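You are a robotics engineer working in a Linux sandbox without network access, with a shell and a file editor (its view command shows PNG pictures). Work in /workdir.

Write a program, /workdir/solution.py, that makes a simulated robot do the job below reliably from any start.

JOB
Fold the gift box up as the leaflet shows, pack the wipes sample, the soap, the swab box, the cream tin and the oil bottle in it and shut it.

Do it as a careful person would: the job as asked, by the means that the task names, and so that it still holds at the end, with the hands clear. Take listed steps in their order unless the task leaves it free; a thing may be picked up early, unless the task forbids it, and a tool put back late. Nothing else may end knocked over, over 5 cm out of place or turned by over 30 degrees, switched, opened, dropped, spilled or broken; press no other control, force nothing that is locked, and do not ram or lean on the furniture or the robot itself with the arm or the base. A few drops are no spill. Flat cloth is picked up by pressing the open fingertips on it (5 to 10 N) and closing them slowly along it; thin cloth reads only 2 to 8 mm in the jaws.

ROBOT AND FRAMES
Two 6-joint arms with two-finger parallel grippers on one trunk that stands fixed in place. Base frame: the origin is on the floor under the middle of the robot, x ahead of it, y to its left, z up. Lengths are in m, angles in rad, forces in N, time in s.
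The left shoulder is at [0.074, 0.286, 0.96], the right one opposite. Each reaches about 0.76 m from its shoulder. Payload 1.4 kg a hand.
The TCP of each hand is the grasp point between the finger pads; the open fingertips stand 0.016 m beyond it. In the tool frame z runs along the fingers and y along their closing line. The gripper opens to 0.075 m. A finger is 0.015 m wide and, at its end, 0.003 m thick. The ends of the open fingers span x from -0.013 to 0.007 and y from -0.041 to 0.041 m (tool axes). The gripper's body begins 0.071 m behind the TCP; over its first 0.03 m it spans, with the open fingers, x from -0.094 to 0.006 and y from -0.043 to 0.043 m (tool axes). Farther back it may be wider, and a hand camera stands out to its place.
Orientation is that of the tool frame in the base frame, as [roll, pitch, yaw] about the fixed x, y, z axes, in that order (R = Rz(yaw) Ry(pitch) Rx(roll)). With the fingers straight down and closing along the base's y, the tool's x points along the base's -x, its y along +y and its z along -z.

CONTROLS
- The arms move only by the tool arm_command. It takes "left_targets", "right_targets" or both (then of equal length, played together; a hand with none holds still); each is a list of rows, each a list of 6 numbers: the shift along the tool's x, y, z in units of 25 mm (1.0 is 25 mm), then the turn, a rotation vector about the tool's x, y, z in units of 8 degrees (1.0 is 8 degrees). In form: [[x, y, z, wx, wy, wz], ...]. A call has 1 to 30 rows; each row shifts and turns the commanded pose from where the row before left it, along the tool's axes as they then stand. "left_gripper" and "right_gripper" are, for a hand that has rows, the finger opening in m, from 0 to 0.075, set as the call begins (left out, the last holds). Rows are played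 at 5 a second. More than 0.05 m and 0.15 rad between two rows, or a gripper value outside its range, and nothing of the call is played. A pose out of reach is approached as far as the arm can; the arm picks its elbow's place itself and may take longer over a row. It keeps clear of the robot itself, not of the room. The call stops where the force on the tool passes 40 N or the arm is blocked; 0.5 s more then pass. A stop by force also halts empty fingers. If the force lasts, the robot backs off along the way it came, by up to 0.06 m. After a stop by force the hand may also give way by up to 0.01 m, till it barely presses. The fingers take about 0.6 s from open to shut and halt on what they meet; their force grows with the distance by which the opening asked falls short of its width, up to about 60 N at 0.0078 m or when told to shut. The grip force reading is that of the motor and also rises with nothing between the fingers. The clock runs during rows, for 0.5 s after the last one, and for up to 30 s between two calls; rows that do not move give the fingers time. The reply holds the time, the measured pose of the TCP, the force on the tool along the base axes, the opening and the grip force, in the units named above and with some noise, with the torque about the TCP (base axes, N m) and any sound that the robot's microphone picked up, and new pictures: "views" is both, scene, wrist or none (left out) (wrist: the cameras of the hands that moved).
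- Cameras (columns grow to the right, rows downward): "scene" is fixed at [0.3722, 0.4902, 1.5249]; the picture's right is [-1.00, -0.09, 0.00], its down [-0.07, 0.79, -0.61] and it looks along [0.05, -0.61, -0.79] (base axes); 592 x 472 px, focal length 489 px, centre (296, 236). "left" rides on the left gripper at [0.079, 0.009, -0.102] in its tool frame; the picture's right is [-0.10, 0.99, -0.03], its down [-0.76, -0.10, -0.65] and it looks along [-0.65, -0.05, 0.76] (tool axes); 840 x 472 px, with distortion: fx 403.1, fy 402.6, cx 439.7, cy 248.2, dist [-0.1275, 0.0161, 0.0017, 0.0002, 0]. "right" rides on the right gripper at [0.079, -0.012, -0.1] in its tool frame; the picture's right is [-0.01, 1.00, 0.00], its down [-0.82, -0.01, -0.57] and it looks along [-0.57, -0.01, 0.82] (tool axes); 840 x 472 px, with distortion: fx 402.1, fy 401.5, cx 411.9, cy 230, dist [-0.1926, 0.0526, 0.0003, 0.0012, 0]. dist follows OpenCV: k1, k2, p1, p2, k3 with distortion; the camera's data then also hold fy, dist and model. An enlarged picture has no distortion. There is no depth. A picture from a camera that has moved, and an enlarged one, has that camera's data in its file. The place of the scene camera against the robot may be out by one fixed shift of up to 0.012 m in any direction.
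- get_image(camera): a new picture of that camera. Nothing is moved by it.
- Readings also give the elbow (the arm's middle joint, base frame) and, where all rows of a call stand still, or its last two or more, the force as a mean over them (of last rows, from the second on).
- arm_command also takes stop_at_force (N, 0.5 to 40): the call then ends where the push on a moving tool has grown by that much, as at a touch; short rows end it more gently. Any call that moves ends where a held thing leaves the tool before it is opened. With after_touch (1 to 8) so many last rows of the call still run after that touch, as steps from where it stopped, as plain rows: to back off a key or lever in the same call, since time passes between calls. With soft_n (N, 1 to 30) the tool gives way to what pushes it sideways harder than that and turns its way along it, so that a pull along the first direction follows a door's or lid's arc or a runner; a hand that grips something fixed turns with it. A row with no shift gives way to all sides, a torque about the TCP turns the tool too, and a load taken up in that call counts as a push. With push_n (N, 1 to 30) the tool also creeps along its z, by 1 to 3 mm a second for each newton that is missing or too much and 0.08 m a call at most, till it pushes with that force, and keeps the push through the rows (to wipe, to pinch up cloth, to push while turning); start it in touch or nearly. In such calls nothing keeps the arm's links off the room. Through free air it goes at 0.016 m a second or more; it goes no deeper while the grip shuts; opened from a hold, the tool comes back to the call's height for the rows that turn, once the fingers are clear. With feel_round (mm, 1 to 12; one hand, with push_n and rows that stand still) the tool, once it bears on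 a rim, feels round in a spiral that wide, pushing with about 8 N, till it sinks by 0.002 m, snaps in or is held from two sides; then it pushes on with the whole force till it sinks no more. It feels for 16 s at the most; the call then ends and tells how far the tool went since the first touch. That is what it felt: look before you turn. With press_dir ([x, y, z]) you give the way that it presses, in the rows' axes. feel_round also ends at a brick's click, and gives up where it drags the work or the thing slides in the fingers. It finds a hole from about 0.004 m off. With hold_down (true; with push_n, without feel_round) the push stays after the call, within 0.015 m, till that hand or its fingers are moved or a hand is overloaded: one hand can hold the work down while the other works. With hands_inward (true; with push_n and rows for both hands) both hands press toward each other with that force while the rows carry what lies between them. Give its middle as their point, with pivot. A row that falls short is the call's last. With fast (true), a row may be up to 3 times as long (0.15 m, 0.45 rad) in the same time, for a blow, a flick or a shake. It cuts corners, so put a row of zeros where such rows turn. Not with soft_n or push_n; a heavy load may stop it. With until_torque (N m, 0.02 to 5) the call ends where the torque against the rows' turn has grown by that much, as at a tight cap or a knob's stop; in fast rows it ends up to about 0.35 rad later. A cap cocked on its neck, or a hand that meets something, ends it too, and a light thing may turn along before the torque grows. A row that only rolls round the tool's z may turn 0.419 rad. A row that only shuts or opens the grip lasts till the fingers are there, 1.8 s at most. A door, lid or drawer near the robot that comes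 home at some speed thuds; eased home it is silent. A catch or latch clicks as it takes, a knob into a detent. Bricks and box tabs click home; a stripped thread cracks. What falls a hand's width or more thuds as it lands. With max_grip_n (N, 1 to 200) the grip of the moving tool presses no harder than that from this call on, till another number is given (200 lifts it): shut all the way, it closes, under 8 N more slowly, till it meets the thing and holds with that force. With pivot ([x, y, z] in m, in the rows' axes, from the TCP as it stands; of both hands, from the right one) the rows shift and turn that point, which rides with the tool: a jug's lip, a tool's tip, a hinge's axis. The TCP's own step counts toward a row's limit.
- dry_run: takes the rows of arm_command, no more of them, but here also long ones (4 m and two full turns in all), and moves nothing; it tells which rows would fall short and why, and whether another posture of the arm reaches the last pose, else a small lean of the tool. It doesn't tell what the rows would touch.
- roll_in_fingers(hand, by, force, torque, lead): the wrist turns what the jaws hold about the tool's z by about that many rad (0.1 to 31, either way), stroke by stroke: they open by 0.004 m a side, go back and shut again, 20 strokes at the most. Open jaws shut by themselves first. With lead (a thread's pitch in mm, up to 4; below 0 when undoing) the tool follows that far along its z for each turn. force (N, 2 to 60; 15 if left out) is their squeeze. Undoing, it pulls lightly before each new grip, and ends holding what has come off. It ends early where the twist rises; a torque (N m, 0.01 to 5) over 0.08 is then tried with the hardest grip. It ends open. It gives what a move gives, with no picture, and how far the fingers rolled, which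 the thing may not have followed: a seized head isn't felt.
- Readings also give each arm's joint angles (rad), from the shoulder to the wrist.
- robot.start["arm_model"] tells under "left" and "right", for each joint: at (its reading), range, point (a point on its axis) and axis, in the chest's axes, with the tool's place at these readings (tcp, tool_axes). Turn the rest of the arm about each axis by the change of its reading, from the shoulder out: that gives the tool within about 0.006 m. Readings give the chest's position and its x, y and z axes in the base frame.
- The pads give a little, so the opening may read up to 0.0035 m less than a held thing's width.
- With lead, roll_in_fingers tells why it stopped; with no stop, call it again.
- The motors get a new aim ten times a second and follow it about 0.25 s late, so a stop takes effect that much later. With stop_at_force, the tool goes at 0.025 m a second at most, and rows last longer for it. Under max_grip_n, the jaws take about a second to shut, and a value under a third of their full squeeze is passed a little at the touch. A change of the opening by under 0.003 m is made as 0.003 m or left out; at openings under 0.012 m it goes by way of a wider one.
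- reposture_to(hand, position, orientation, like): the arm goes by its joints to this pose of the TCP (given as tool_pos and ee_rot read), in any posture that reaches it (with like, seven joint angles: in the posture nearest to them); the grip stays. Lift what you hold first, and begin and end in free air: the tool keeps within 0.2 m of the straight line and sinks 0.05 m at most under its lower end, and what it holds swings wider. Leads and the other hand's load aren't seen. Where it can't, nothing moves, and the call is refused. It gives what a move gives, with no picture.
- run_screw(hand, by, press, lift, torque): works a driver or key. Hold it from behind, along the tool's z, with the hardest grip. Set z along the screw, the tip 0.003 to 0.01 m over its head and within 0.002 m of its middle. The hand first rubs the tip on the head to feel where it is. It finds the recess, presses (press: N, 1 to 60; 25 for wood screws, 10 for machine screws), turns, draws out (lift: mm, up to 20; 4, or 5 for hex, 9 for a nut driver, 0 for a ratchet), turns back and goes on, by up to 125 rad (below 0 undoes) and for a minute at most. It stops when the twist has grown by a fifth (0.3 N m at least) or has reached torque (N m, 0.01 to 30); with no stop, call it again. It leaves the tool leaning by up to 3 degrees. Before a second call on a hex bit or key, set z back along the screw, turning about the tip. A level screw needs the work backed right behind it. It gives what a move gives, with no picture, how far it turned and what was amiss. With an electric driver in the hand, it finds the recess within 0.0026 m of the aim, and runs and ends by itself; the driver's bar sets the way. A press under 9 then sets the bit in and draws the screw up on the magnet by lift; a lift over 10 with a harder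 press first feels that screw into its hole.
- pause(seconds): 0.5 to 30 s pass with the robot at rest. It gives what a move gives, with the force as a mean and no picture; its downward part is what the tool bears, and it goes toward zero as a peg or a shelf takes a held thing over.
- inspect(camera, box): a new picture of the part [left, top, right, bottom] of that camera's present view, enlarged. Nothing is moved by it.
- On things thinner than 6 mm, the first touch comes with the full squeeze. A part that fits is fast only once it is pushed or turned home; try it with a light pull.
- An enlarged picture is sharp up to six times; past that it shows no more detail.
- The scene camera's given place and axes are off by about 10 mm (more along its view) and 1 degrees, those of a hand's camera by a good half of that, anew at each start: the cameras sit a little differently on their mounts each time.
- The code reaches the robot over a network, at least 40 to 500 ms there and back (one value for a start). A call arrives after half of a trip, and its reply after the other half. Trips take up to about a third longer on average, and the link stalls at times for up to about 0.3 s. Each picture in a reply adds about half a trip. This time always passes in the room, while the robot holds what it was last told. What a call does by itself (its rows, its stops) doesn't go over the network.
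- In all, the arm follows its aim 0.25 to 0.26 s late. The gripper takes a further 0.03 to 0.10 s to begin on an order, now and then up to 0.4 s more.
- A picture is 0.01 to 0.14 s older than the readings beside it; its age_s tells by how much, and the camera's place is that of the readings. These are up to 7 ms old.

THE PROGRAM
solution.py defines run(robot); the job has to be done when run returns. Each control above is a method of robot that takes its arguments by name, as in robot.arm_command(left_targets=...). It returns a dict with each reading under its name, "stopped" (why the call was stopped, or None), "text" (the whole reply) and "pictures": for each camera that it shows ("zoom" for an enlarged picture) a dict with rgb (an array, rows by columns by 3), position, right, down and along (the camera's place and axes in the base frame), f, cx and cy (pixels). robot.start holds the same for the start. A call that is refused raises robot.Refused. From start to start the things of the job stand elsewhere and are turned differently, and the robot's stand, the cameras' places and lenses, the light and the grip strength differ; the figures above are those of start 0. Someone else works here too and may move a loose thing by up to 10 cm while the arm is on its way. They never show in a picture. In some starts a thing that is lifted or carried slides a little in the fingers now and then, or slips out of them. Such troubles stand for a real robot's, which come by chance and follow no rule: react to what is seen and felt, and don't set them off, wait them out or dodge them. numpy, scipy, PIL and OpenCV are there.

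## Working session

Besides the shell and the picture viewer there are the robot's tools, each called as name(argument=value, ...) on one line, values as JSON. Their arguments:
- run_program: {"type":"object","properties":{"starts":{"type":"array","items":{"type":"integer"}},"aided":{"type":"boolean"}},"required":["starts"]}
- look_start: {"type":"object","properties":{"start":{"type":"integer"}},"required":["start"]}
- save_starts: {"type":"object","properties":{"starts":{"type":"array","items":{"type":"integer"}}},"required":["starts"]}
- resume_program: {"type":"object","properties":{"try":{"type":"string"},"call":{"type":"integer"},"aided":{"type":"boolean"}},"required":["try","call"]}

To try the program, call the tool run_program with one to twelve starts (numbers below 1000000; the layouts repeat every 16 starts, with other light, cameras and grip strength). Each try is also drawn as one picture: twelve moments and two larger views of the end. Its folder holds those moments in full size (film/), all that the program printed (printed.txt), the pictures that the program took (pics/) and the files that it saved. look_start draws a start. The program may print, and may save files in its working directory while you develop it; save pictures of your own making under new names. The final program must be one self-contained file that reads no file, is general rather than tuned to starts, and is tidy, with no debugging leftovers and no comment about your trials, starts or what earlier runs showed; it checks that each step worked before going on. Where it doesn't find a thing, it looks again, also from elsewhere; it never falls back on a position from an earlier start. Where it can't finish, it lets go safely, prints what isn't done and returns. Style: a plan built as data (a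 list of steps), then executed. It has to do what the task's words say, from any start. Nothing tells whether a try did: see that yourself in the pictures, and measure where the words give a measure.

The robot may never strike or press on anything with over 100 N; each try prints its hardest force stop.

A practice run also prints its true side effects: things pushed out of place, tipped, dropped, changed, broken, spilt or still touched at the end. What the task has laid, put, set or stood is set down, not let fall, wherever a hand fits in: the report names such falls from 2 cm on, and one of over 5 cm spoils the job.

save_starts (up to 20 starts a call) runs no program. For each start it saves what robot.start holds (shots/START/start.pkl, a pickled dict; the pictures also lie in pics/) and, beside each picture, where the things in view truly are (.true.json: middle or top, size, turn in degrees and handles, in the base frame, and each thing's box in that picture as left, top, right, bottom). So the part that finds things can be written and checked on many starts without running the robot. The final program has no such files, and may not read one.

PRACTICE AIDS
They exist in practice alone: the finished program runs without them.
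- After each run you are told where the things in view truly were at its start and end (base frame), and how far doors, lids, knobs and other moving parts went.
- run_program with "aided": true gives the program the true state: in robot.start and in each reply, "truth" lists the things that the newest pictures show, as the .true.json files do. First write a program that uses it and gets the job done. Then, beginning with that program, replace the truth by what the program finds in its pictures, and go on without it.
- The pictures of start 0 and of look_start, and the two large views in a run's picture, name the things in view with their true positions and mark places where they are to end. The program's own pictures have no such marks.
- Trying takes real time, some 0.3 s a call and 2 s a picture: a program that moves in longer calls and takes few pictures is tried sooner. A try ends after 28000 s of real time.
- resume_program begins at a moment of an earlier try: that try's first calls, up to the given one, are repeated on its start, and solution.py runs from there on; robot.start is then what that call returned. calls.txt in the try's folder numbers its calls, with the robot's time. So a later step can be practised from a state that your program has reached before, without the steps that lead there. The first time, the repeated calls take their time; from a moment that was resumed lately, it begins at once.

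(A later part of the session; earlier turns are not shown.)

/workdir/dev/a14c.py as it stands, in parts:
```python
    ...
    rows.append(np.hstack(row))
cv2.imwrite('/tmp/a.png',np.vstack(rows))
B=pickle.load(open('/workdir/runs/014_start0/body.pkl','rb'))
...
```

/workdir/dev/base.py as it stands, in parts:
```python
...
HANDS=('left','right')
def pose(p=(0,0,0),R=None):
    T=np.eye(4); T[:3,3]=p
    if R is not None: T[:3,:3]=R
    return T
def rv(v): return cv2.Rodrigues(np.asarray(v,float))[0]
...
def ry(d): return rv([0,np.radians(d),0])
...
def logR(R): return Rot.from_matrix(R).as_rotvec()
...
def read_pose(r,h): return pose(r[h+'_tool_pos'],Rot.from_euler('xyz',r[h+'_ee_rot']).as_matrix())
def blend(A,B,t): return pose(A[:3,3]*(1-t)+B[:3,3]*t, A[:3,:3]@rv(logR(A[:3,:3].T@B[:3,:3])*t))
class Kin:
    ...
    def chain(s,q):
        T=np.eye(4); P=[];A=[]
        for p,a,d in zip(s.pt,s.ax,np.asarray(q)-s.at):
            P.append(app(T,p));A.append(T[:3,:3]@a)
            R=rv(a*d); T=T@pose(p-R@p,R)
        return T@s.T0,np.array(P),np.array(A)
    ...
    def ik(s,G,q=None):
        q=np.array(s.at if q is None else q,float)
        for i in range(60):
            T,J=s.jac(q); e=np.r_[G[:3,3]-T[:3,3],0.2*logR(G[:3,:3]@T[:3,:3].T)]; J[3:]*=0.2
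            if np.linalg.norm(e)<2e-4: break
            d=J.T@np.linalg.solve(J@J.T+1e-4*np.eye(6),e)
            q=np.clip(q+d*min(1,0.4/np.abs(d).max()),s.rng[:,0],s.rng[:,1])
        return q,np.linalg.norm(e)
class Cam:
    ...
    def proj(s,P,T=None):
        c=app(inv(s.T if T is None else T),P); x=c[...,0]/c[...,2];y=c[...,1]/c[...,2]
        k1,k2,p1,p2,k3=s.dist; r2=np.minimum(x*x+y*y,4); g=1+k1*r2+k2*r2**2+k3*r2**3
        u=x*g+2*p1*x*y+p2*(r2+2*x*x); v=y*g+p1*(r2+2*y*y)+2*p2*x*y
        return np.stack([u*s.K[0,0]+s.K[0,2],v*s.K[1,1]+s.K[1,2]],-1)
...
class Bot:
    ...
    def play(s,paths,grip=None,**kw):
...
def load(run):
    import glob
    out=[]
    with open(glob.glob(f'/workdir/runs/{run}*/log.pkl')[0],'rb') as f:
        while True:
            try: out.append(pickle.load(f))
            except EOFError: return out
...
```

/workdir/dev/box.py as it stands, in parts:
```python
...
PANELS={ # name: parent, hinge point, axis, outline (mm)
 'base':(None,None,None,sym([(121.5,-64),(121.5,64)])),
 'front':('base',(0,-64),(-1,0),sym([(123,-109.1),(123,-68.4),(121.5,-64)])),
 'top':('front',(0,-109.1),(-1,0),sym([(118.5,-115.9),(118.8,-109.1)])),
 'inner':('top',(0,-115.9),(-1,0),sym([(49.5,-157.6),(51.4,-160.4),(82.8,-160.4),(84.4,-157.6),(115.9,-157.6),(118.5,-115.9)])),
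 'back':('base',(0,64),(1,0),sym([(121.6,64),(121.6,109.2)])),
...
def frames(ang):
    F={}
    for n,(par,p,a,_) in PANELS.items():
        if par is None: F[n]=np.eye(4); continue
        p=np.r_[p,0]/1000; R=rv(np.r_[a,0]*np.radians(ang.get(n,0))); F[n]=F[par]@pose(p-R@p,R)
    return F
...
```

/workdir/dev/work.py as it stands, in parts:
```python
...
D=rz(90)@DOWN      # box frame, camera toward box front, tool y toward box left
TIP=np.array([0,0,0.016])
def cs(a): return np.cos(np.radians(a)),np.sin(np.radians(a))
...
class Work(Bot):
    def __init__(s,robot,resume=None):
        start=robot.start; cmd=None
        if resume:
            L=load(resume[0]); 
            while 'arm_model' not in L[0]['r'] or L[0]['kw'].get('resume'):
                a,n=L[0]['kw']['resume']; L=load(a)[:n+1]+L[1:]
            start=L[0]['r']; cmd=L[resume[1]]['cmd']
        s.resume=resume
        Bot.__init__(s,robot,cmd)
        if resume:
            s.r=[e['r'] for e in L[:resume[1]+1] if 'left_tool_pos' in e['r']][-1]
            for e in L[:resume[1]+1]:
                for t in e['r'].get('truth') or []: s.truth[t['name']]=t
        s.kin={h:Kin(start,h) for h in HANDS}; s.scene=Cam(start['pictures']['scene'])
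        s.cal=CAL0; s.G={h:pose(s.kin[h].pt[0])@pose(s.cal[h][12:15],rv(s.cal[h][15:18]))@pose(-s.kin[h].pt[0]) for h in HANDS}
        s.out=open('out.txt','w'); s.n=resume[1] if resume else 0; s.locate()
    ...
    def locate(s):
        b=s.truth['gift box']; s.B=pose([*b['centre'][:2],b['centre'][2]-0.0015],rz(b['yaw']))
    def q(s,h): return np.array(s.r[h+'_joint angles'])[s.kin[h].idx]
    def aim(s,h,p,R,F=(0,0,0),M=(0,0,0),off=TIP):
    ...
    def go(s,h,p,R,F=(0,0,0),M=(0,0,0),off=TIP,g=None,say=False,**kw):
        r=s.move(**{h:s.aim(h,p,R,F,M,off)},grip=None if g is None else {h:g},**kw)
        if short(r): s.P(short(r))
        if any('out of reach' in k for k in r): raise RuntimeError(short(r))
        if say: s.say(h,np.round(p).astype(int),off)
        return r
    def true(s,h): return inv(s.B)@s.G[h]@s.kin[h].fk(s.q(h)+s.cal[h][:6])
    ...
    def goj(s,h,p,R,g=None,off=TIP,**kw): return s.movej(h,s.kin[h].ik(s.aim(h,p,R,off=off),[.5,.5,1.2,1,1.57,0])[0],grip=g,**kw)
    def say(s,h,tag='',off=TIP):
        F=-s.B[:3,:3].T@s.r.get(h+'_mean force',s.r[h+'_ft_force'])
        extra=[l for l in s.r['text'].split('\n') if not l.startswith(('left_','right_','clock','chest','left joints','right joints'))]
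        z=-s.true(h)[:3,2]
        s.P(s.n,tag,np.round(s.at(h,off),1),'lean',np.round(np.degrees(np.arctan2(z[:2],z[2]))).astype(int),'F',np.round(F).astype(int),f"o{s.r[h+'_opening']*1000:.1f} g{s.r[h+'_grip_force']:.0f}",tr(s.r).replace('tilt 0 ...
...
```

```bash
cat > /workdir/dev/o <<'E'
#!/bin/bash
cd /workdir/runs; cd $(ls -d * | tail -1); pwd; sed -E 's/ +/ /g; s/\[ /[/g; s/ \]/]/g' out.txt
E
chmod +x /workdir/dev/o; /workdir/dev/o
```

```text
/workdir/runs/015_start0
3 [-117 0 3] [-116.5 2. 5.9] lean [-4 0] F [1 0 1] o55.9 g0 box [414 71 737] -87 
4 [-117 0 3] [-119.1 -1.5 1.2] lean [-3 0] F [0 1 -13] o55.7 g0 box [414 71 737] -87 
5 [-117 0 3] [-118.1 -1.5 1.] lean [-3 0] F [0 -1 -13] o48.0 g5 box [414 72 737] -87 
6 [-117 0 3] [-119.7 -2.1 0.8] lean [0 1] F [2 1 -12] o47.8 g4 box [414 72 737] -87 sideL=3
7 [-117 0 3] [-120.2 -1.8 1.1] lean [3 0] F [2 -1 -12] o47.8 g4 box [414 72 737] -87 sideL=6
8 [-117 0 3] [-116.3 -1.4 0.3] lean [6 0] F [-1 -2 -13] o28.1 g0 box [413 74 737] -88 
10 [-117 0 50] [-117.1 -0.5 46.3] lean [0 0] F [-1 -3 0] o60.0 g0 box [412 72 737] -87 
12 [-117 0 3] [-117.9 2. 4.2] lean [-4 0] F [-1 1 0] o56.2 g0 box [412 72 737] -87 
13 [-117 0 3] [-120. 0.1 0.2] lean [-2 0] F [-2 -2 -19] o55.7 g0 box [412 72 737] -87 
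14 [-117 0 3] [-120.3 0.8 0.6] lean [-3 0] F [0 0 -17] o43.2 g8 box [412 73 737] -87 
15 [-117 0 3] [-124.8 0.7 0.9] lean [1 0] F [3 1 -17] o43.0 g8 box [412 73 737] -87 sideL=4
16 [-117 0 3] [-124.7 -0.3 0.2] lean [4 0] F [1 -2 -19] o43.0 g7 box [412 73 737] -87 sideL=7
17 [-117 0 3] [-124.7 0. 0.4] lean [7 0] F [3 0 -17] o43.0 g7 box [412 73 737] -87 sideL=10
18 [-117 0 3] [-124.3 0.1 0.7] lean [10 0] F [2 0 -16] o42.7 g6 box [412 73 737] -87 sideL=13
19 [-117 0 3] [-124. -0.3 0.5] lean [13 0] F [3 0 -16] o42.7 g6 box [412 73 737] -87 sideL=16
20 [-117 0 3] [-124.2 -0.2 0.9] lean [16 0] F [3 -1 -16] o40.8 g12 box [412 73 737] -87 sideL=19
21 [-117 0 3] [-125.1 -0.4 1.1] lean [19 1] F [3 0 -16] o40.8 g13 box [412 73 737] -87 sideL=22
23 [-117 0 50] [-118. -0.4 47.6] lean [0 0] F [1 2 0] o59.8 g0 box [409 66 737] -86 sideL=4
25 [-117 0 3] [-117.2 2. 5.5] lean [-4 0] F [0 2 -2] o55.7 g0 box [409 66 737] -86 sideL=4
26 [-117 0 3] [-121.3 1.1 0.4] lean [-2 0] F [-1 0 -26] o55.7 g0 box [409 66 737] -86 sideL=4
27 [-117 0 3] [-119.9 -0.2 0.5] lean [-3 0] F [1 0 -26] o48.0 g15 box [409 69 737] -86 sideL=5
28 [-117 0 3] [-121.5 -2. -0.3] lean [2 1] F [1 -1 -26] o47.8 g13 box [409 69 737] -86 sideL=10
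29 [-117 0 3] [-121.5 0. 0.1] lean [7 1] F [1 -1 -26] o47.8 g13 box [409 69 737] -86 sideL=12
30 [-117 0 3] [-121.1 -0.2 0.2] lean [12 0] F [1 -1 -28] o47.5 g12 box [409 69 737] -86 sideL=18
31 [-117 0 3] [-124.3 -2.6 5.4] lean [18 1] F [-1 -1 0] o44.4 g0 box [409 68 737] -86 sideL=5 stops so far: 1, the hardest at 40 N stopped in row 2 (left hand): the force on the tool passed its limit at 40 N (the readings are from after the stop); the commanded pose is now the measured one
32 [-117 0 3] [-122.7 0.6 0.3] lean [23 0] F [1 -1 -27] o45.4 g0 box [409 68 737] -86 sideL=5 stops so far: 1, the hardest at 40 N
33 [-117 0 3] [-121.9 0. -0.1] lean [28 0] F [1 0 -24] o45.4 g0 box [409 68 737] -86 sideL=5 stops so far: 1, the hardest at 40 N
34 [-117 0 3] [-121.6 0.2 -0.4] lean [33 0] F [0 -1 -25] o45.1 g0 box [409 68 737] -86 sideL=5 stops so far: 1, the hardest at 40 N
35 [-117 0 3] [-121.1 0. -0.1] lean [38 0] F [1 -1 -23] o45.1 g0 box [409 68 737] -86 sideL=5 stops so far: 1, the hardest at 40 N
36 [-117 0 3] [-120.9 0.3 -0.7] lean [43 0] F [1 -1 -26] o44.9 g0 box [409 68 737] -86 sideL=5 stops so far: 1, the hardest at 40 N
37 [-117 0 3] [-120.8 -0.5 -0.9] lean [48 0] F [0 0 -23] o44.9 g0 box [409 68 737] -86 sideL=5 stops so far: 1, the hardest at 40 N
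39 [-117 0 50] [-114.4 0.2 43.1] lean [0 -1] F [-1 -2 0] o60.0 g0 box [410 63 737] -85 sideL=5 stops so far: 1, the hardest at 40 N
42 [0 40 3] [2.3 45.7 1.7] lean [0 -1] F [-2 0 -4] o74.9 g0 box [410 63 737] -85 sideL=5 stops so far: 1, the hardest at 40 N
43 [0 30 3] [3.8 44.5 2.9] lean [-1 -3] F [-2 -3 -7] o74.9 g0 box [410 63 737] -85 sideL=5 stops so far: 1, the hardest at 40 N
44 [0 20 3] [3.9 41.9 3.2] lean [-1 -4] F [-2 -3 -8] o74.9 g0 box [408 63 737] -85 sideL=5 stops so far: 1, the hardest at 40 N
45 [0 10 3] [3.7 35.3 2.6] lean [-1 -5] F [-1 -2 -5] o74.9 g0 box [403 62 737] -85 sideL=5 stops so far: 1, the hardest at 40 N
46 [0 0 3] [4.5 28.3 3.3] lean [-1 -6] F [-2 -2 -5] o74.9 g0 box [397 61 737] -84 sideL=5 stops so far: 1, the hardest at 40 N
47 [0 -10 3] [4.8 18.1 2.8] lean [-1 -6] F [-1 -2 -5] o74.9 g0 box [389 60 737] -84 sideL=5 stops so far: 1, the hardest at 40 N
48 [0 -20 3] [4.9 8.3 2.8] lean [-1 -6] F [-1 -2 -3] o74.9 g0 box [381 59 737] -84 sideL=5 stops so far: 1, the hardest at 40 N
```

```bash
cd /workdir
cd dev; cat > a14d.py <<'E'
from work import *
from scipy.optimize import minimize
B=pickle.load(open('/workdir/runs/014_start0/body.pkl','rb')); st=load('014')[0]['r']; K={h:Kin(st,h) for h in HANDS}
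B=[b for b in B if 'at its end' not in b[3]]
y=np.array(['body' in b[3] for b in B])
import re
sh=np.array([float(re.search(r'short by ([\d.]+)',b[3]).group(1)) if 'body' in b[3] else 0 for b in B])
pts=[]
for h,T,q,t in B:
    _,P,A=K[h].chain(q)
    p=np.vstack([app(T,np.array([[0,0,10],[-20,0,-25],[-44,0,-65],[-44,0,-100],[-44,0,-140],[85,0,-108],[30,0,-125]])/1000),P[4],P[3]]); p[:,1]=np.abs(p[:,1]); pts.append(p)
pts=np.array(pts)
def sd(p,lo,hi):
    d=np.maximum(lo-p,p-hi); return np.linalg.norm(np.maximum(d,0),axis=-1)+np.minimum(d.max(-1),0)
r0=np.array([.008,.025,.045,.048,.035,.03,.015,.04,.04])
def f(x): return (sd(pts,np.array([-1,-1,x[2]]),np.array([x[0],x[1],x[3]]))-r0-x[4:]).min(1)
best=None
for z0 in (.5,.78,.82):
    o=minimize(lambda x:np.logaddexp(0,np.where(y,1,-1)*f(x)/.003).sum()+(x[4:]**2).sum()/.01**2,np.r_[.18,.39,z0,.9,np.zeros(9)],method='Powell')
    print(o.fun,o.x,((f(o.x)<0)!=y).sum()); 
    if best is None or o.fun<best.fun: best=o
o=best
for i in np.where((f(o.x)<0)!=y)[0]: print(y[i],sh[i],round(f(o.x)[i],3),pts[i,0],pts[i,3],pts[i,5])
E
python a14d.py
```

```text
32.10120425909111 [ 0.1596  0.4399 -6.8967  0.8508  0.0063  0.0023  0.0047 -0.001  -0.     -0.0118  0.     -0.      0.0005] 10
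32.00543388042636 [ 0.1608  0.4407 -3.4074  0.8521  0.0051  0.0016  0.0036 -0.0022 -0.     -0.013   0.      0.      0.0003] 10
32.08989324571681 [ 0.1597  0.4399 -3.3674  0.8509  0.0061  0.0022  0.0047 -0.0011 -0.     -0.0119  0.      0.      0.0005] 10
False 0.0 -0.001 [0.1256 0.0766 0.8645] [0.1708 0.0377 0.9669] [0.0421 0.0411 0.9781]
True 0.011 0.006 [0.1465 0.1942 0.8711] [0.1432 0.2438 0.9786] [0.0546 0.1498 0.9746]
True 0.066 0.029 [0.1898 0.2013 0.8829] [0.1579 0.1721 0.9932] [0.0529 0.2135 0.9303]
True 0.004 0.004 [0.2305 0.0559 0.794 ] [0.2106 0.1216 0.8906] [0.2413 0.0019 0.9286]
False 0.0 -0.002 [0.2116 0.158  0.7879] [0.2051 0.2609 0.8462] [0.1984 0.165  0.9326]
True 0.005 0.009 [0.1423 0.3694 0.8741] [0.1558 0.2722 0.9405] [0.1631 0.3754 1.0179]
False 0.0 -0.009 [0.165  0.0302 0.729 ] [0.2419 0.025  0.8189] [0.2584 0.0801 0.7455]
False 0.0 -0.001 [0.1668 0.236  0.8621] [0.2181 0.1395 0.9079] [0.2417 0.2391 0.9868]
False 0.0 -0.002 [0.199  0.1496 0.8583] [0.1142 0.1048 0.9278] [0.222  0.1168 0.9981]
False 0.0 -0.001 [0.2444 0.119  0.7724] [0.246  0.1511 0.8865] [0.1467 0.0704 0.8685]
```

View /workdir/runs/015_start0/film.png

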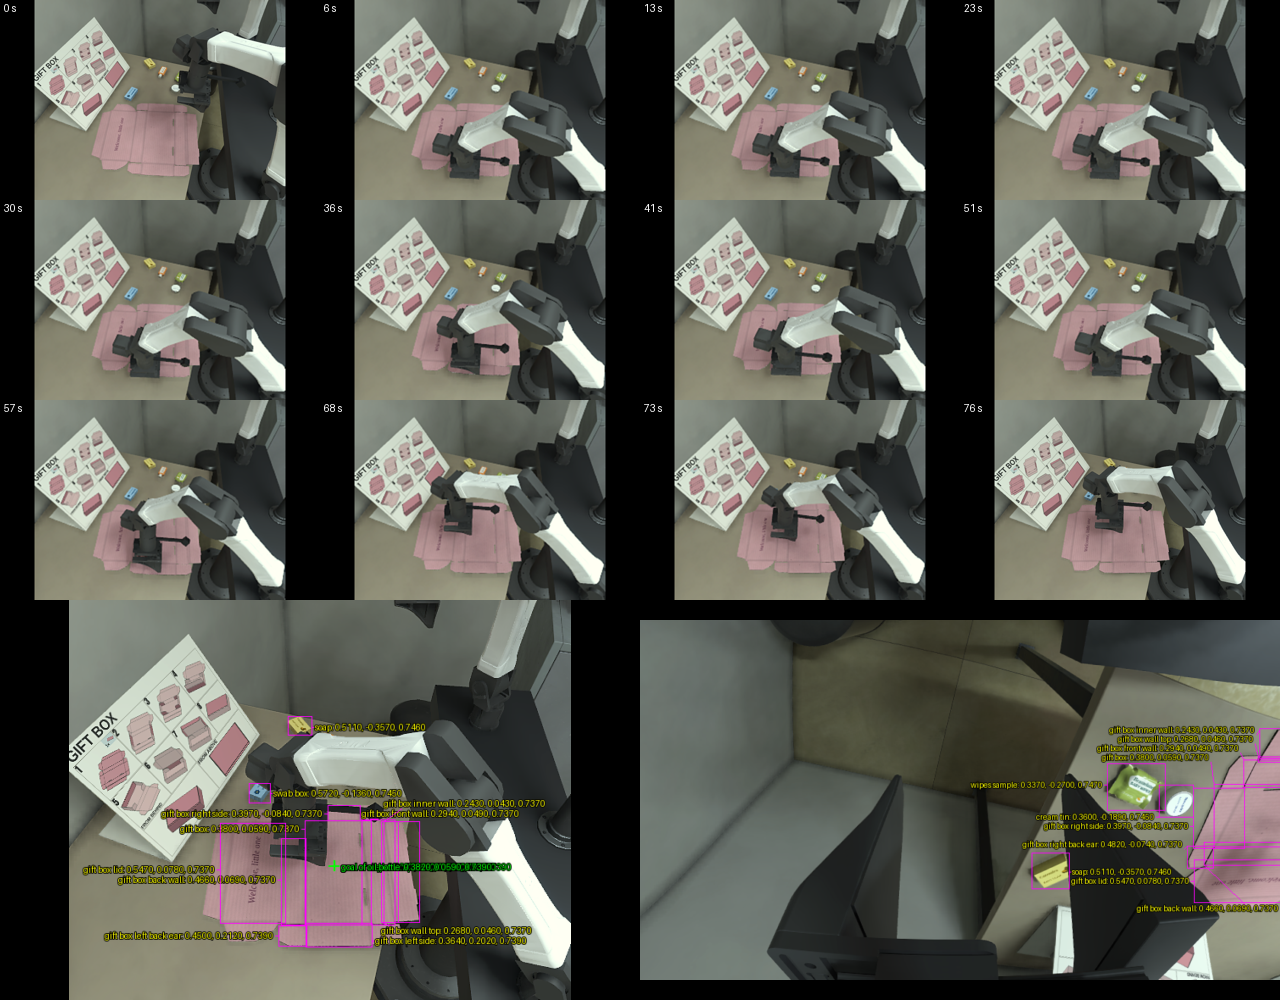

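```bash
cd /workdir/dev; cat > top.py <<'E'
from work import *
import json,glob,sys
def top(n,S=330):
    s=pickle.load(open(f'/workdir/shots/{n}/start.pkl','rb')); tt={}
    for f in glob.glob(f'/workdir/shots/{n}/**/*.true.json',recursive=True):
        j=json.load(open(f)); j=j if isinstance(j,list) else j.get('things',j)
        for t in j: tt[t['name']]=t
    z=tt['gift box']['centre'][2]
    W,H=int(1.25*S),int(.85*S); u,v=np.meshgrid(np.arange(W),np.arange(H)); P=np.stack([.92-v/S,.72-u/S,0*u+z],-1)
    c=Cam(s['pictures']['scene']); uv=c.proj(P).astype(np.float32); im=cv2.remap(c.rgb[:,:,::-1],uv[...,0],uv[...,1],cv2.INTER_LINEAR)
    px=lambda p:(int((.72-p[1])*S),int((.92-p[0])*S))
    for x in (.2,.4,.6,.8):
        for y in (-.4,-.2,0,.2,.4,.6): cv2.drawMarker(im,px((x,y)),(0,255,255) if y else (0,0,255),0,5)
    for k,t in tt.items():
        if not k.startswith('gift'): cv2.circle(im,px(t['centre']),4,(255,0,0),1)
    cv2.putText(im,f"{n} yaw {tt['gift box']['yaw']:.0f}",(4,14),0,.5,(255,255,255),1); return im,tt
if __name__=='__main__':
    R=[top(n) for n in range(16)]; I=[r[0] for r in R]; print({k for r in R for k in r[1] if not k.startswith('gift')})
    cv2.imwrite('/tmp/a.png',np.vstack([np.hstack(I[i:i+4]) for i in range(0,16,4)]))
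E
python top.py
```

```text
{'oil bottle', 'cream tin', 'swab box', 'wipes sample', 'soap'}
```

View /tmp/a.png

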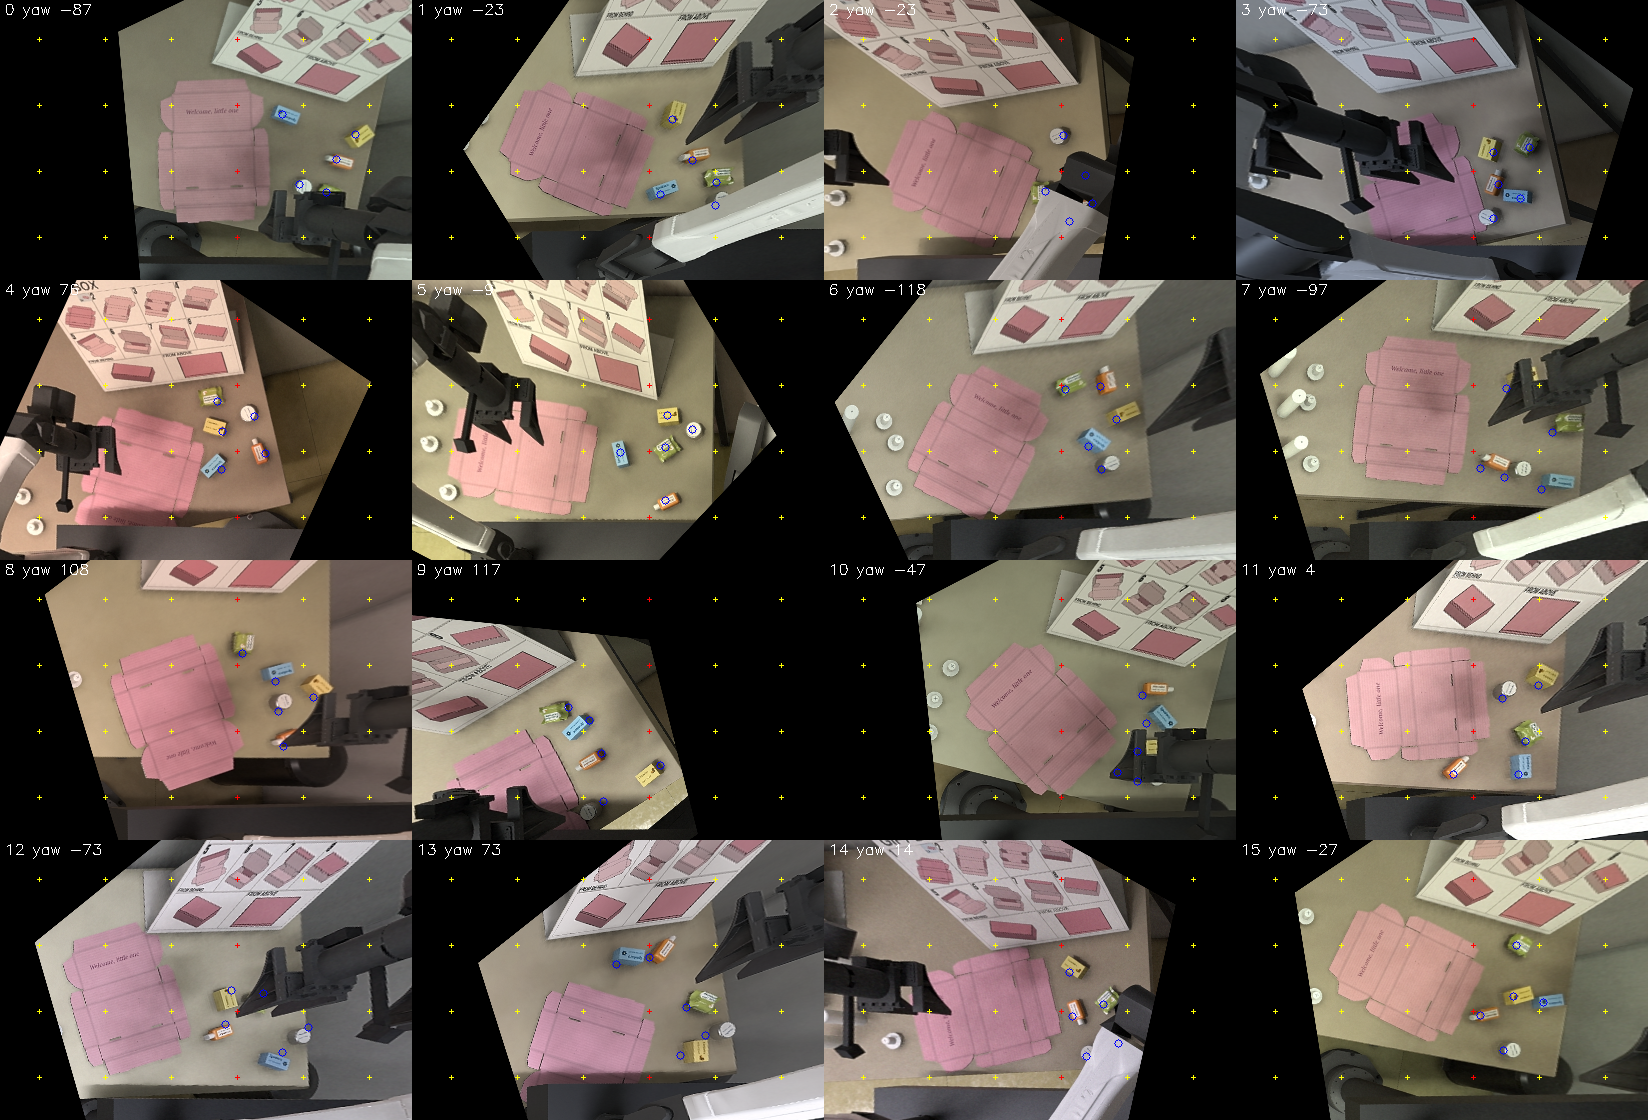

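```bash
cd /workdir
cat > dev/ops.py <<'E'
from work import *
def hinge(b,name,along,ang=None):
    """frame on the crease: x out along the parent's plane, z the parent's inner normal (mm)"""
    par,p,a,_=PANELS[name]; a=np.r_[a,0.]
    F=frames(ang or {})[par].copy(); F[:3,3]*=1000
    return pose([0,0,1.5])@F@pose(np.r_[p,0]+np.abs(a)*along,np.c_[np.cross(a,[0,0,1]),-a,[0,0,1]])
def goH(b,h,H,p,R,F=(0,0,0),M=(0,0,0),**k): return b.go(h,app(H,p),H[:3,:3]@R,H[:3,:3]@F,H[:3,:3]@M,**k)
def pathH(b,h,H,keys,g=None,tag='',**k):
    T=[b.aim(h,app(H,q['p']),H[:3,:3]@q['R'],H[:3,:3]@q.get('F',(0,0,0)),H[:3,:3]@q.get('M',(0,0,0)),off=q.get('off',TIP)) for q in keys]
    P=[];A=b.cmd[h]
    for G in T:
        n=int(np.ceil(max(1e-3,np.linalg.norm(G[:3,3]-A[:3,3])/.02,np.linalg.norm(logR(A[:3,:3].T@G[:3,:3]))/.1))); P+=[blend(A,G,(i+1)/n) for i in range(n)]; A=G
    r=b.play({h:P},None if g is None else {h:g},**k); b.say(h,tag,keys[-1].get('off',TIP)); return r
def pinch(b,h,name,L,a,top,flip=0,H_=14,N=16,along=0):
    b.locate(); H=hinge(b,name,along); a0=b.ang(name); Z=rz(180*flip); sg=1-2*flip
    op=min(75,a+L*cs(a0)[0]+8); off=lambda o:np.array([0,sg*(o/2+1),16])/1000; A=[-a,0,1.5]
    goH(b,h,H,[-a,0,55],ry(3)@D@Z,g=op/1000,off=off(op),max_grip_n=200)
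    pathH(b,h,H,[dict(p=[-a,0,z],R=ry(4.5)@D@Z,F=(0,0,-f),off=off(op)) for z,f in((15,0),(8,0),(4,0),(1.5,2),(1.5,6),(1.5,11),(1.5,N))],tag='down')
    e=L*cs(a0)[1]+1.5; keys=[]
    for al in np.linspace(a0,top,14):
        x,z=a+L*cs(al)[0],L*cs(al)[1]-1.5; d=np.hypot(x,z); o=np.sqrt(d*d-e*e); lean=np.degrees(np.arctan2(z,x)-np.arctan2(e,o))
        keys.append(dict(p=A,R=ry(-lean)@D@Z,F=(0,0,-N),M=(0,-.15*min(1,(al-a0)/20),0),off=off(o)))
    keys[0]['R']=ry(4.5)@D@Z
    pathH(b,h,H,keys[:1]*6,g=0,max_grip_n=H_,tag='bite')
    for i in (1,5,9): pathH(b,h,H,keys[i:i+4+(i==9)],tag='roll')
    o=b.r[h+'_opening']*1000
    pathH(b,h,H,[dict(keys[-1],M=(0,0,0),F=(0,0,-f),off=off(o)) for f in (10,5,2)],tag='ease')
    pathH(b,h,H,[dict(keys[-1],M=(0,0,0),F=(0,0,0),p=[-a,0,z],off=off(o)) for z in (5,10,15,20)]+[dict(p=[-a,0,55],R=D@Z,off=off(o))],g=.075,tag='off')
def twist(b,h,name,r,a0,a1,along=0,flip=0,tilt=0,M=.18,N=3,op=50,G=30,ang=None,pre=45):
    b.locate(); H=hinge(b,name,along,ang); Z=ry(tilt)@rz(180*flip); dn=H[:3,:3].T@[0,0,-1]
    key=lambda a,m=0,n=0,back=0:dict(p=ry(-a)@[r,0,0],R=ry(90-a)@D@Z,M=(0,-m,0),F=dn*n,off=TIP+[0,0,back/1000])
    k=key(a0,back=pre); b.goj(h,app(H,k['p']),H[:3,:3]@k['R'],g=op/1000,off=k['off'],max_grip_n=200)
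    pathH(b,h,H,[key(a0,back=10),key(a0)],tag='in')
    pathH(b,h,H,[key(a0)]*6,g=0,max_grip_n=G,tag='grip')
    pathH(b,h,H,[key(a0,0,N)]+[key(a,M*min(1,(a-a0)/20),N) for a in np.linspace(a0,a1,16)],tag='twist')
    pathH(b,h,H,[key(a1-d,M*(1-d/24),N*(1-d/24)) for d in (6,12,18,24)],tag='back')
    pathH(b,h,H,[key(a1-24)]*3+[key(a1-24,back=pre)],g=.02,tag='off')
E
cat > solution.py <<'E'
import sys; sys.path.insert(0,'/workdir/dev')
from ops import *
def run(robot):
    b=Work(robot); h='left'; I=np.eye(4)
    for p,z0,dz in (([0,30,3],0,12),([-144,0,3],90,12),([-144,0,3],90,-12)):
        b.locate(); b.goj(h,np.add(p,[0,0,40]),rz(z0)@D)
        pathH(b,h,I,[dict(p=np.add(p,[0,0,z]),R=rz(z0)@D,F=(0,0,-f)) for z,f in ((8,0),(0,2),(0,6))])
        pathH(b,h,I,[dict(p=p,R=rz(z0+a)@D,F=(0,0,-6)) for a in np.linspace(0,dz,6)],tag='turn')
        b.go(h,np.add(p,[0,0,40]),rz(z0+dz)@D)
    b.goj(h,[-145,0,60],D)
    pinch(b,h,'sideL',45,15,45,flip=1)
    pinch(b,h,'sideL',45,24,90,flip=1,H_=8,N=10)
    twist(b,h,'sideL',20,85,115,flip=1)
    ang={'sideL':b.ang('sideL')}
    twist(b,h,'fearL',24,0,105,along=-140,tilt=-90,flip=1,M=.06,N=4,op=30,ang=ang)
E
cd dev; python - <<'E'
from ops import *
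for n in ('fearL','bearL','fearR','bearR'):
  for t in (90,-90):
    H=hinge(None,n,-140 if n[-1]=='L' else 140,{'sideL':90,'sideR':90}); R=H[:3,:3]@ry(90)@D@ry(t); print(n,t,H[:3,3],np.round(R[:,2]),np.round(R[:,0]))
E
```

```text
fearL 90 [-121.5  -60.7   20. ] [-0. -0.  1.] [0. 1. 0.]
fearL -90 [-121.5  -60.7   20. ] [-0. -0. -1.] [-0. -1.  0.]
bearL 90 [-121.5   60.7   20. ] [ 0.  0. -1.] [ 0. -1. -0.]
bearL -90 [-121.5   60.7   20. ] [-0.  0.  1.] [-0.  1. -0.]
fearR 90 [121.5 -60.7  20. ] [-0. -0. -1.] [-0.  1. -0.]
fearR -90 [121.5 -60.7  20. ] [ 0. -0.  1.] [ 0. -1. -0.]
bearR 90 [121.5  60.7  20. ] [0. 0. 1.] [-0. -1.  0.]
bearR -90 [121.5  60.7  20. ] [ 0.  0. -1.] [0. 1. 0.]
```

```bash
cd /workdir; sed -i "s/0,105,along=-140,tilt=-90,flip=1/0,95,along=-140,tilt=-90,flip=0/; s/,flip=1/,flip=0/" solution.py
```

```text
(no output)
```

run_program(starts=[0], aided=true)

```text
start 0: the program crashed; ended at 21 s after 13 calls; force stops 0; side effects: none; picture: runs/016_start0/film.png
truly, at the start (base frame, m): gift box middle [0.414, 0.071, 0.737], turned -87.0 degrees; wipes sample middle [0.337, -0.27, 0.747], turned 70.0 degrees; gift box inside top [0.416, 0.071, 0.739], turned -87.0 degrees; soap middle [0.511, -0.357, 0.746], turned 128.0 degrees; swab box middle [0.572, -0.136, 0.745], turned 70.0 degrees; cream tin middle [0.36, -0.189, 0.745], turned 3.0 degrees; oil bottle middle [0.437, -0.3, 0.745], turned 75.0 degrees; gift box inner wall middle [0.276, 0.064, 0.737], turned to 0.0 degrees (shut 90.0, open 0.0); gift box wall top middle [0.301, 0.065, 0.737], turned to 0.0 degrees (shut 90.0, open 0.0); gift box front wall middle [0.327, 0.067, 0.737], turned to -0.1 degrees (shut 90.0, open 0.0); gift box right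 front ear middle [0.332, -0.077, 0.737], turned to -0.0 degrees (shut 90.0, open 0.0); gift box left front ear middle [0.318, 0.21, 0.737], turned to -0.0 degrees (shut 90.0, open 0.0); gift box right side middle [0.421, -0.073, 0.737], turned to -0.0 degrees (shut 90.0, open 0.0); gift box left side middle [0.407, 0.215, 0.737], turned to -0.0 degrees (shut 90.0, open 0.0); gift box back wall middle [0.501, 0.075, 0.737], turned to -0.0 degrees (shut 90.0, open 0.0); gift box right back ear middle [0.507, -0.069, 0.737], turned to 0.0 degrees (shut 90.0, open 0.0)
truly, at the end (base frame, m): gift box middle [0.414, 0.071, 0.737], turned -87.0 degrees; wipes sample middle [0.337, -0.27, 0.747], turned 70.0 degrees; gift box inside top [0.416, 0.071, 0.739], turned -87.0 degrees; soap middle [0.511, -0.357, 0.746], turned 128.0 degrees; swab box middle [0.572, -0.136, 0.745], turned 70.0 degrees; cream tin middle [0.36, -0.189, 0.745], turned 3.0 degrees; oil bottle middle [0.437, -0.3, 0.745], turned 75.0 degrees; gift box left side middle [0.407, 0.215, 0.737], turned to -0.0 degrees (shut 90.0, open 0.0); gift box left back ear middle [0.493, 0.218, 0.737], turned to 0.0 degrees (shut 90.0, open 0.0); gift box left front ear middle [0.318, 0.21, 0.737], turned to 0.0 degrees (shut 90.0, open 0.0); gift box front wall middle [0.327, 0.066, 0.737], turned to 0.1 degrees (shut 90.0, open 0.0); gift box back wall middle [0.501, 0.075, 0.737], turned to -0.0 degrees (shut 90.0, open 0.0); gift box left lid wing middle [0.579, 0.212, 0.737], turned to -0.0 degrees (shut 90.0, open 0.0); tub nozzle middle [0.424, 0.392, 0.749], turned -145.0 degrees; gift box wall top middle [0.301, 0.065, 0.737], turned to 0.0 degrees (shut 90.0, open 0.0); gift box inner wall middle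 [0.276, 0.064, 0.737], turned to 0.0 degrees (shut 90.0, open 0.0)
truly, parts that move: gift box inner wall turns from 90 (shut) to 0 (open) degrees: 0 at the start, 0 to 0 on the way, 0 at the end; gift box wall top turns from 90 (shut) to 0 (open) degrees: 0 at the start, 0 to 0 on the way, 0 at the end; gift box front wall turns from 90 (shut) to 0 (open) degrees: -0.1 at the start, -0.1 to 0.1 on the way, 0.1 at the end; gift box right front ear turns from 90 (shut) to 0 (open) degrees: -0 at the start, -0 to -0 on the way, -0 at the end; gift box left front ear turns from 90 (shut) to 0 (open) degrees: -0 at the start, -0 to -0 on the way, 0 at the end; gift box right side turns from 90 (shut) to 0 (open) degrees: -0 at the start, -0 to -0 on the way, 0 at the end; gift box left side turns from 90 (shut) to 0 (open) degrees: -0 at the start, -0 to -0 on the way, -0 at the end; gift box back wall turns from 90 (shut) to 0 (open) degrees: -0 at the start, -0 to -0 on the way, -0 at the end
Traceback (most recent call last):
  File "solution.py", line 11, in run
    pinch(b,h,'sideL',45,15,45,flip=0)
    ~~~~~^^^^^^^^^^^^^^^^^^^^^^^^^^^^^
  File "/workdir/dev/ops.py", line 17, in pinch
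    goH(b,h,H,[-a,0,55],ry(3)@D@Z,g=op/1000,off=off(op),max_grip_n=200)
    ~~~^^^^^^^^^^^^^^^^^^^^^^^^^^^^^^^^^^^^^^^^^^^^^^^^^^^^^^^^^^^^^^^^
  File "/workdir/dev/ops.py", line 7, in goH
    def goH(b,h,H,p,R,F=(0,0,0),M=(0,0,0),**k): return b.go(h,app(H,p),H[:3,:3]@R,H[:3,:3]@F,H[:3,:3]@M,**k)
                                                       ~~~~^^^^^^^^^^^^^^^^^^^^^^^^^^^^^^^^^^^^^^^^^^^^^^^^^
  File "/workdir/dev/work.py", line 44, in go
    r=s.move(**{h:s.aim(h,p,R,F,M,off)},grip=None if g is None else {h:g},**kw)
                  ~~~~~^^^^^^^^^^^^^^^
  File "/workdir/dev/work.py", line 35, in aim
    q,e=K.ik(T,s.q(h))
        ~~~~^^^^^^^^^^
  File "/workdir/dev/base.py", line 38, in ik
    T,J=s.jac(q); e=np.r_[G[:3,3]-T[:3,3],0.2*logR(G[:3,:3]@T[:3,:3].T)]; J[3:]*=0.2
                                              ~~~~^^^^^^^^^^^^^^^^^^^^^
  File "/workdir/dev/base.py", line 13, in logR
    def logR(R): return Rot.from_matrix(R).as_rotvec()
                        ~~~~~~~~~~~~~~~^^^
  File "scipy/spatial/transform/_rotation.pyx", line 1143, in scipy.spatial.transform._rotation.Rotation.from_matrix
ValueError: Non-positive determinant (left-handed or null coordinate frame) in rotation matrix 0: [[-0.9925 -0.112   0.0495]
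 [-0.1147  0.9919 -0.0552]
 [ 0.0429  0.0605  0.9972]].
```

```bash
/workdir/dev/o
```

```text
/workdir/runs/016_start0
2 [-2.9 28.8 1.4] lean [0 0] F [1 0 -5] o74.9 g0 box [414 71 737] -87 
3 turn [-2.6 22.9 1.9] lean [0 2] F [0 0 -5] o74.9 g0 box [414 71 737] -87 
6 [-144.7 -3.7 1.6] lean [1 0] F [1 2 -7] o74.9 g0 box [414 71 737] -87 
7 turn [-139.8 -2.7 1.7] lean [-1 1] F [-1 1 -4] o74.9 g0 box [414 71 737] -87 
10 [-146. -4.8 1.6] lean [1 1] F [1 2 -9] o74.9 g0 box [414 71 737] -87 
11 turn [-150.2 -2.9 2.1] lean [1 1] F [3 1 -6] o74.9 g0 box [414 71 737] -87 
```

```bash
cd /workdir/dev; sed -i 's/np.cross(a,\[0,0,1\]),-a/np.cross([0,0,1],a),-a/' ops.py; cat > mock.py <<'E'
"""kinematic stand-in for the robot: python mock.py [start]"""
import sys,os,runpy,json,glob
sys.path.insert(0,'/workdir/dev')
from base import *
def truth(n):
    tt={}
    for f in glob.glob(f'/workdir/shots/{n}/**/*.true.json',recursive=True):
        j=json.load(open(f)); j=j if isinstance(j,list) else j.get('things',j)
        for t in j: tt[t['name']]=t
    return tt
class Mock:
    mock=True
    class Refused(Exception): pass
    def __init__(s,n):
        s.start=pickle.load(open(f'/workdir/shots/{n}/start.pkl','rb')); s.start['truth']=list(truth(n).values()); s.r=dict(s.start)
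        s.K={h:Kin(s.start,h) for h in HANDS}; s.cmd={h:read_pose(s.r,h) for h in HANDS}; s.q={h:s.K[h].at for h in HANDS}; s.t=0; s.n=0
    def arm_command(s,**k):
        r=dict(s.r,text='',stopped=None,pictures={})
        for h in HANDS:
            rows=k.get(h+'_targets')
            if rows is None: continue
            assert 1<=len(rows)<=30
            for w in rows:
                w=np.array(w); assert np.linalg.norm(w[:3])<=2 and np.radians(np.linalg.norm(w[3:])*8)<=.15,w
                s.cmd[h]=s.cmd[h]@pose(w[:3]*.025,rv(np.radians(w[3:]*8))); s.q[h],e=s.K[h].ik(s.cmd[h],s.q[h]); assert e<3e-3,(h,e,s.q[h])
            n=len(rows); r[h+'_tool_pos']=list(s.cmd[h][:3,3]); r[h+'_ee_rot']=list(Rot.from_matrix(s.cmd[h][:3,:3]).as_euler('xyz')); r[h+'_joint angles']=list(np.insert(s.q[h],2,0))
            if h+'_gripper' in k: r[h+'_opening']=k[h+'_gripper']
        s.t+=n*.2+.8; s.n+=1; r['clock']=s.t; s.r=r; return r
    def dry_run(s,**k): return dict(text='every row is in reach')
    def inspect(s,**k): return dict(text='')
    get_image=inspect
if __name__=='__main__':
    os.makedirs('/tmp/mock',exist_ok=True); os.chdir('/tmp/mock'); os.system('rm -f log.pkl')
    m=Mock(int(sys.argv[1]) if len(sys.argv)>1 else 0); runpy.run_path('/workdir/solution.py')['run'](m); print('ok',m.n,'calls',round(m.t),'s')
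E
python - <<'E'
s=open('work.py').read()
s=s.replace("        s.resume=resume\n","        s.resume=resume\n        if resume and hasattr(type(robot),'mock'):\n            robot.cmd=dict(cmd); robot.r=dict([e['r'] for e in L[:resume[1]+1] if 'left_tool_pos' in e['r']][-1]); robot.start=robot.r; robot.q={h:np.array(robot.r[h+'_joint angles'])[[0,1,3,4,5,6]] for h in HANDS}\n")
open('work.py','w').write(s)
from ops import *
for n in ('fearL','bearL','fearR','bearR'):
  for t in (90,-90):
    H=hinge(None,n,-140 if n[-1]=='L' else 140,{'sideL':90,'sideR':90}); R=H[:3,:3]@ry(90)@D@ry(t)
    if R[2,2]<0: print(n,t,H[:3,3],np.round(R[:,2]),np.round(R[:,0]))
E
cd ..; python - <<'E'
s=open('solution.py').read()
s=s.replace("(([0,30,3],0,12),([-144,0,3],90,12),([-144,0,3],90,-12))","(([-144,0,3],80,25),)").replace("F=(0,0,-6)) for a","F=(0,0,-6),M=(0,0,a/25*.3)) for a").replace("tag='turn')","tag='turn'); b.P(b.r['left_torque'],b.true(h))")
open('solution.py','w').write(s)
E
python dev/mock.py 2>&1 | tail -3
```

```text
fearL -90 [-121.5  -60.7   20. ] [-0.  0. -1.] [-0.  1.  0.]
bearL 90 [-121.5   60.7   20. ] [ 0. -0. -1.] [ 0.  1. -0.]
fearR 90 [121.5 -60.7  20. ] [-0.  0. -1.] [-0. -1. -0.]
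bearR -90 [121.5  60.7  20. ] [ 0. -0. -1.] [ 0. -1.  0.]
    if e>2e-3: raise RuntimeError(f'unreachable {h} {p} {e} {q}')
               ^^^^^^^^^^^^^^^^^^^^^^^^^^^^^^^^^^^^^^^^^^^^^^^^^^
RuntimeError: unreachable left [-106.5    0.    56.5] 0.15431411663909916 [ 0.2775  0.3801  2.1321  0.6155  1.5191 -2.0575]
```

```bash
cd /workdir; sed -i "s/flip=0/flip=1/" solution.py; python dev/mock.py 2>&1 | tail -3
```

```text
    if e>2e-3: raise RuntimeError(f'unreachable {h} {p} {e} {q}')
               ^^^^^^^^^^^^^^^^^^^^^^^^^^^^^^^^^^^^^^^^^^^^^^^^^^
RuntimeError: unreachable left [-97.5   0.    3. ] 0.028177344723295902 [0.5442 1.3433 0.795  1.4829 2.2411 0.799 ]
```

```bash
cd /workdir; sed -i "s/a0=b.ang(name); Z/a0=max(b.ang(name),20 if top>60 else 0); Z/" dev/ops.py; sed -i "s/45,24,90/45,24,85/" solution.py; python dev/mock.py 2>&1 | tail -3
```

```text
    if e>2e-3: raise RuntimeError(f'unreachable {h} {p} {e} {q}')
               ^^^^^^^^^^^^^^^^^^^^^^^^^^^^^^^^^^^^^^^^^^^^^^^^^^
RuntimeError: unreachable left [-140.   -84.7    1.5] 0.1085059990551823 [-0.427   1.6068  1.2114  1.4829  0.3737 -1.5629]
```

```bash
cd /workdir; sed -i "s/{'sideL':b.ang('sideL')}/{'sideL':max(80,b.ang('sideL'))}/" solution.py; python dev/mock.py 2>&1 | tail -3
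```

```text
ok 34 calls 72 s
```

run_program(starts=[0], aided=true)

```text
start 0: the program ran to its end; ended at 71 s after 34 calls; force stops 0; side effects: none; picture: runs/017_start0/film.png
truly, at the start (base frame, m): gift box middle [0.414, 0.071, 0.737], turned -87.0 degrees; wipes sample middle [0.337, -0.27, 0.747], turned 70.0 degrees; gift box inside top [0.416, 0.071, 0.739], turned -87.0 degrees; soap middle [0.511, -0.357, 0.746], turned 128.0 degrees; swab box middle [0.572, -0.136, 0.745], turned 70.0 degrees; cream tin middle [0.36, -0.189, 0.745], turned 3.0 degrees; oil bottle middle [0.437, -0.3, 0.745], turned 75.0 degrees; gift box inner wall middle [0.276, 0.064, 0.737], turned to 0.0 degrees (shut 90.0, open 0.0); gift box wall top middle [0.301, 0.065, 0.737], turned to 0.0 degrees (shut 90.0, open 0.0); gift box front wall middle [0.327, 0.067, 0.737], turned to -0.1 degrees (shut 90.0, open 0.0); gift box right front ear middle [0.332, -0.077, 0.737], turned to -0.0 degrees (shut 90.0, open 0.0); gift box left front ear middle [0.318, 0.21, 0.737], turned to -0.0 degrees (shut 90.0, open 0.0); gift box right side middle [0.421, -0.073, 0.737], turned to -0.0 degrees (shut 90.0, open 0.0); gift box left side middle [0.407, 0.215, 0.737], turned to -0.0 degrees (shut 90.0, open 0.0); gift box back wall middle [0.501, 0.075, 0.737], turned to -0.0 degrees (shut 90.0, open 0.0); gift box right back ear middle [0.507, -0.069, 0.737], turned to 0.0 degrees (shut 90.0, open 0.0)
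truly, at the end (base frame, m): gift box middle [0.412, 0.044, 0.737], turned -85.0 degrees; wipes sample middle [0.337, -0.27, 0.747], turned 70.0 degrees; gift box inside top [0.414, 0.044, 0.739], turned -85.0 degrees; soap middle [0.511, -0.357, 0.746], turned 128.0 degrees; swab box middle [0.572, -0.136, 0.745], turned 70.0 degrees; cream tin middle [0.36, -0.189, 0.745], turned 3.0 degrees; oil bottle middle [0.437, -0.3, 0.745], turned 75.0 degrees; gift box left front ear middle [0.311, 0.18, 0.737], turned to 0.0 degrees (shut 90.0, open 0.0); gift box left side middle [0.4, 0.188, 0.737], turned to 0.0 degrees (shut 90.0, open 0.0); gift box front wall middle [0.325, 0.037, 0.737], turned to 0.0 degrees (shut 90.0, open 0.0); gift box wall top middle [0.3, 0.035, 0.737], turned to 0.0 degrees (shut 90.0, open 0.0); gift box inner wall middle [0.274, 0.032, 0.737], turned to 0.0 degrees (shut 90.0, open 0.0); gift box left back ear middle [0.486, 0.194, 0.737], turned to 0.1 degrees (shut 90.0, open 0.0); gift box back wall middle [0.498, 0.051, 0.737], turned to -0.0 degrees (shut 90.0, open 0.0); gift box left lid wing middle [0.571, 0.191, 0.737], turned to 0.0 degrees (shut 90.0, open 0.0); gift box right front ear middle [0.335, -0.107, 0.737], turned to 0.0 degrees (shut 90.0, open 0.0)
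truly, parts that move: gift box inner wall turns from 90 (shut) to 0 (open) degrees: 0 at the start, 0 to 0 on the way, 0 at the end; gift box wall top turns from 90 (shut) to 0 (open) degrees: 0 at the start, 0 to 0 on the way, 0 at the end; gift box front wall turns from 90 (shut) to 0 (open) degrees: -0.1 at the start, -0.1 to 0.1 on the way, 0 at the end; gift box right front ear turns from 90 (shut) to 0 (open) degrees: -0 at the start, -0 to -0 on the way, 0 at the end; gift box left front ear turns from 90 (shut) to 0 (open) degrees: -0 at the start, -0 to -0 on the way, 0 at the end; gift box right side turns from 90 (shut) to 0 (open) degrees: -0 at the start, -0 to -0 on the way, -0 at the end; gift box left side turns from 90 (shut) to 0 (open) degrees: -0 at the start, -0 to 0.3 on the way, 0 at the end; gift box back wall turns from 90 (shut) to 0 (open) degrees: -0 at the start, -0 to -0 on the way, -0 at the end
```

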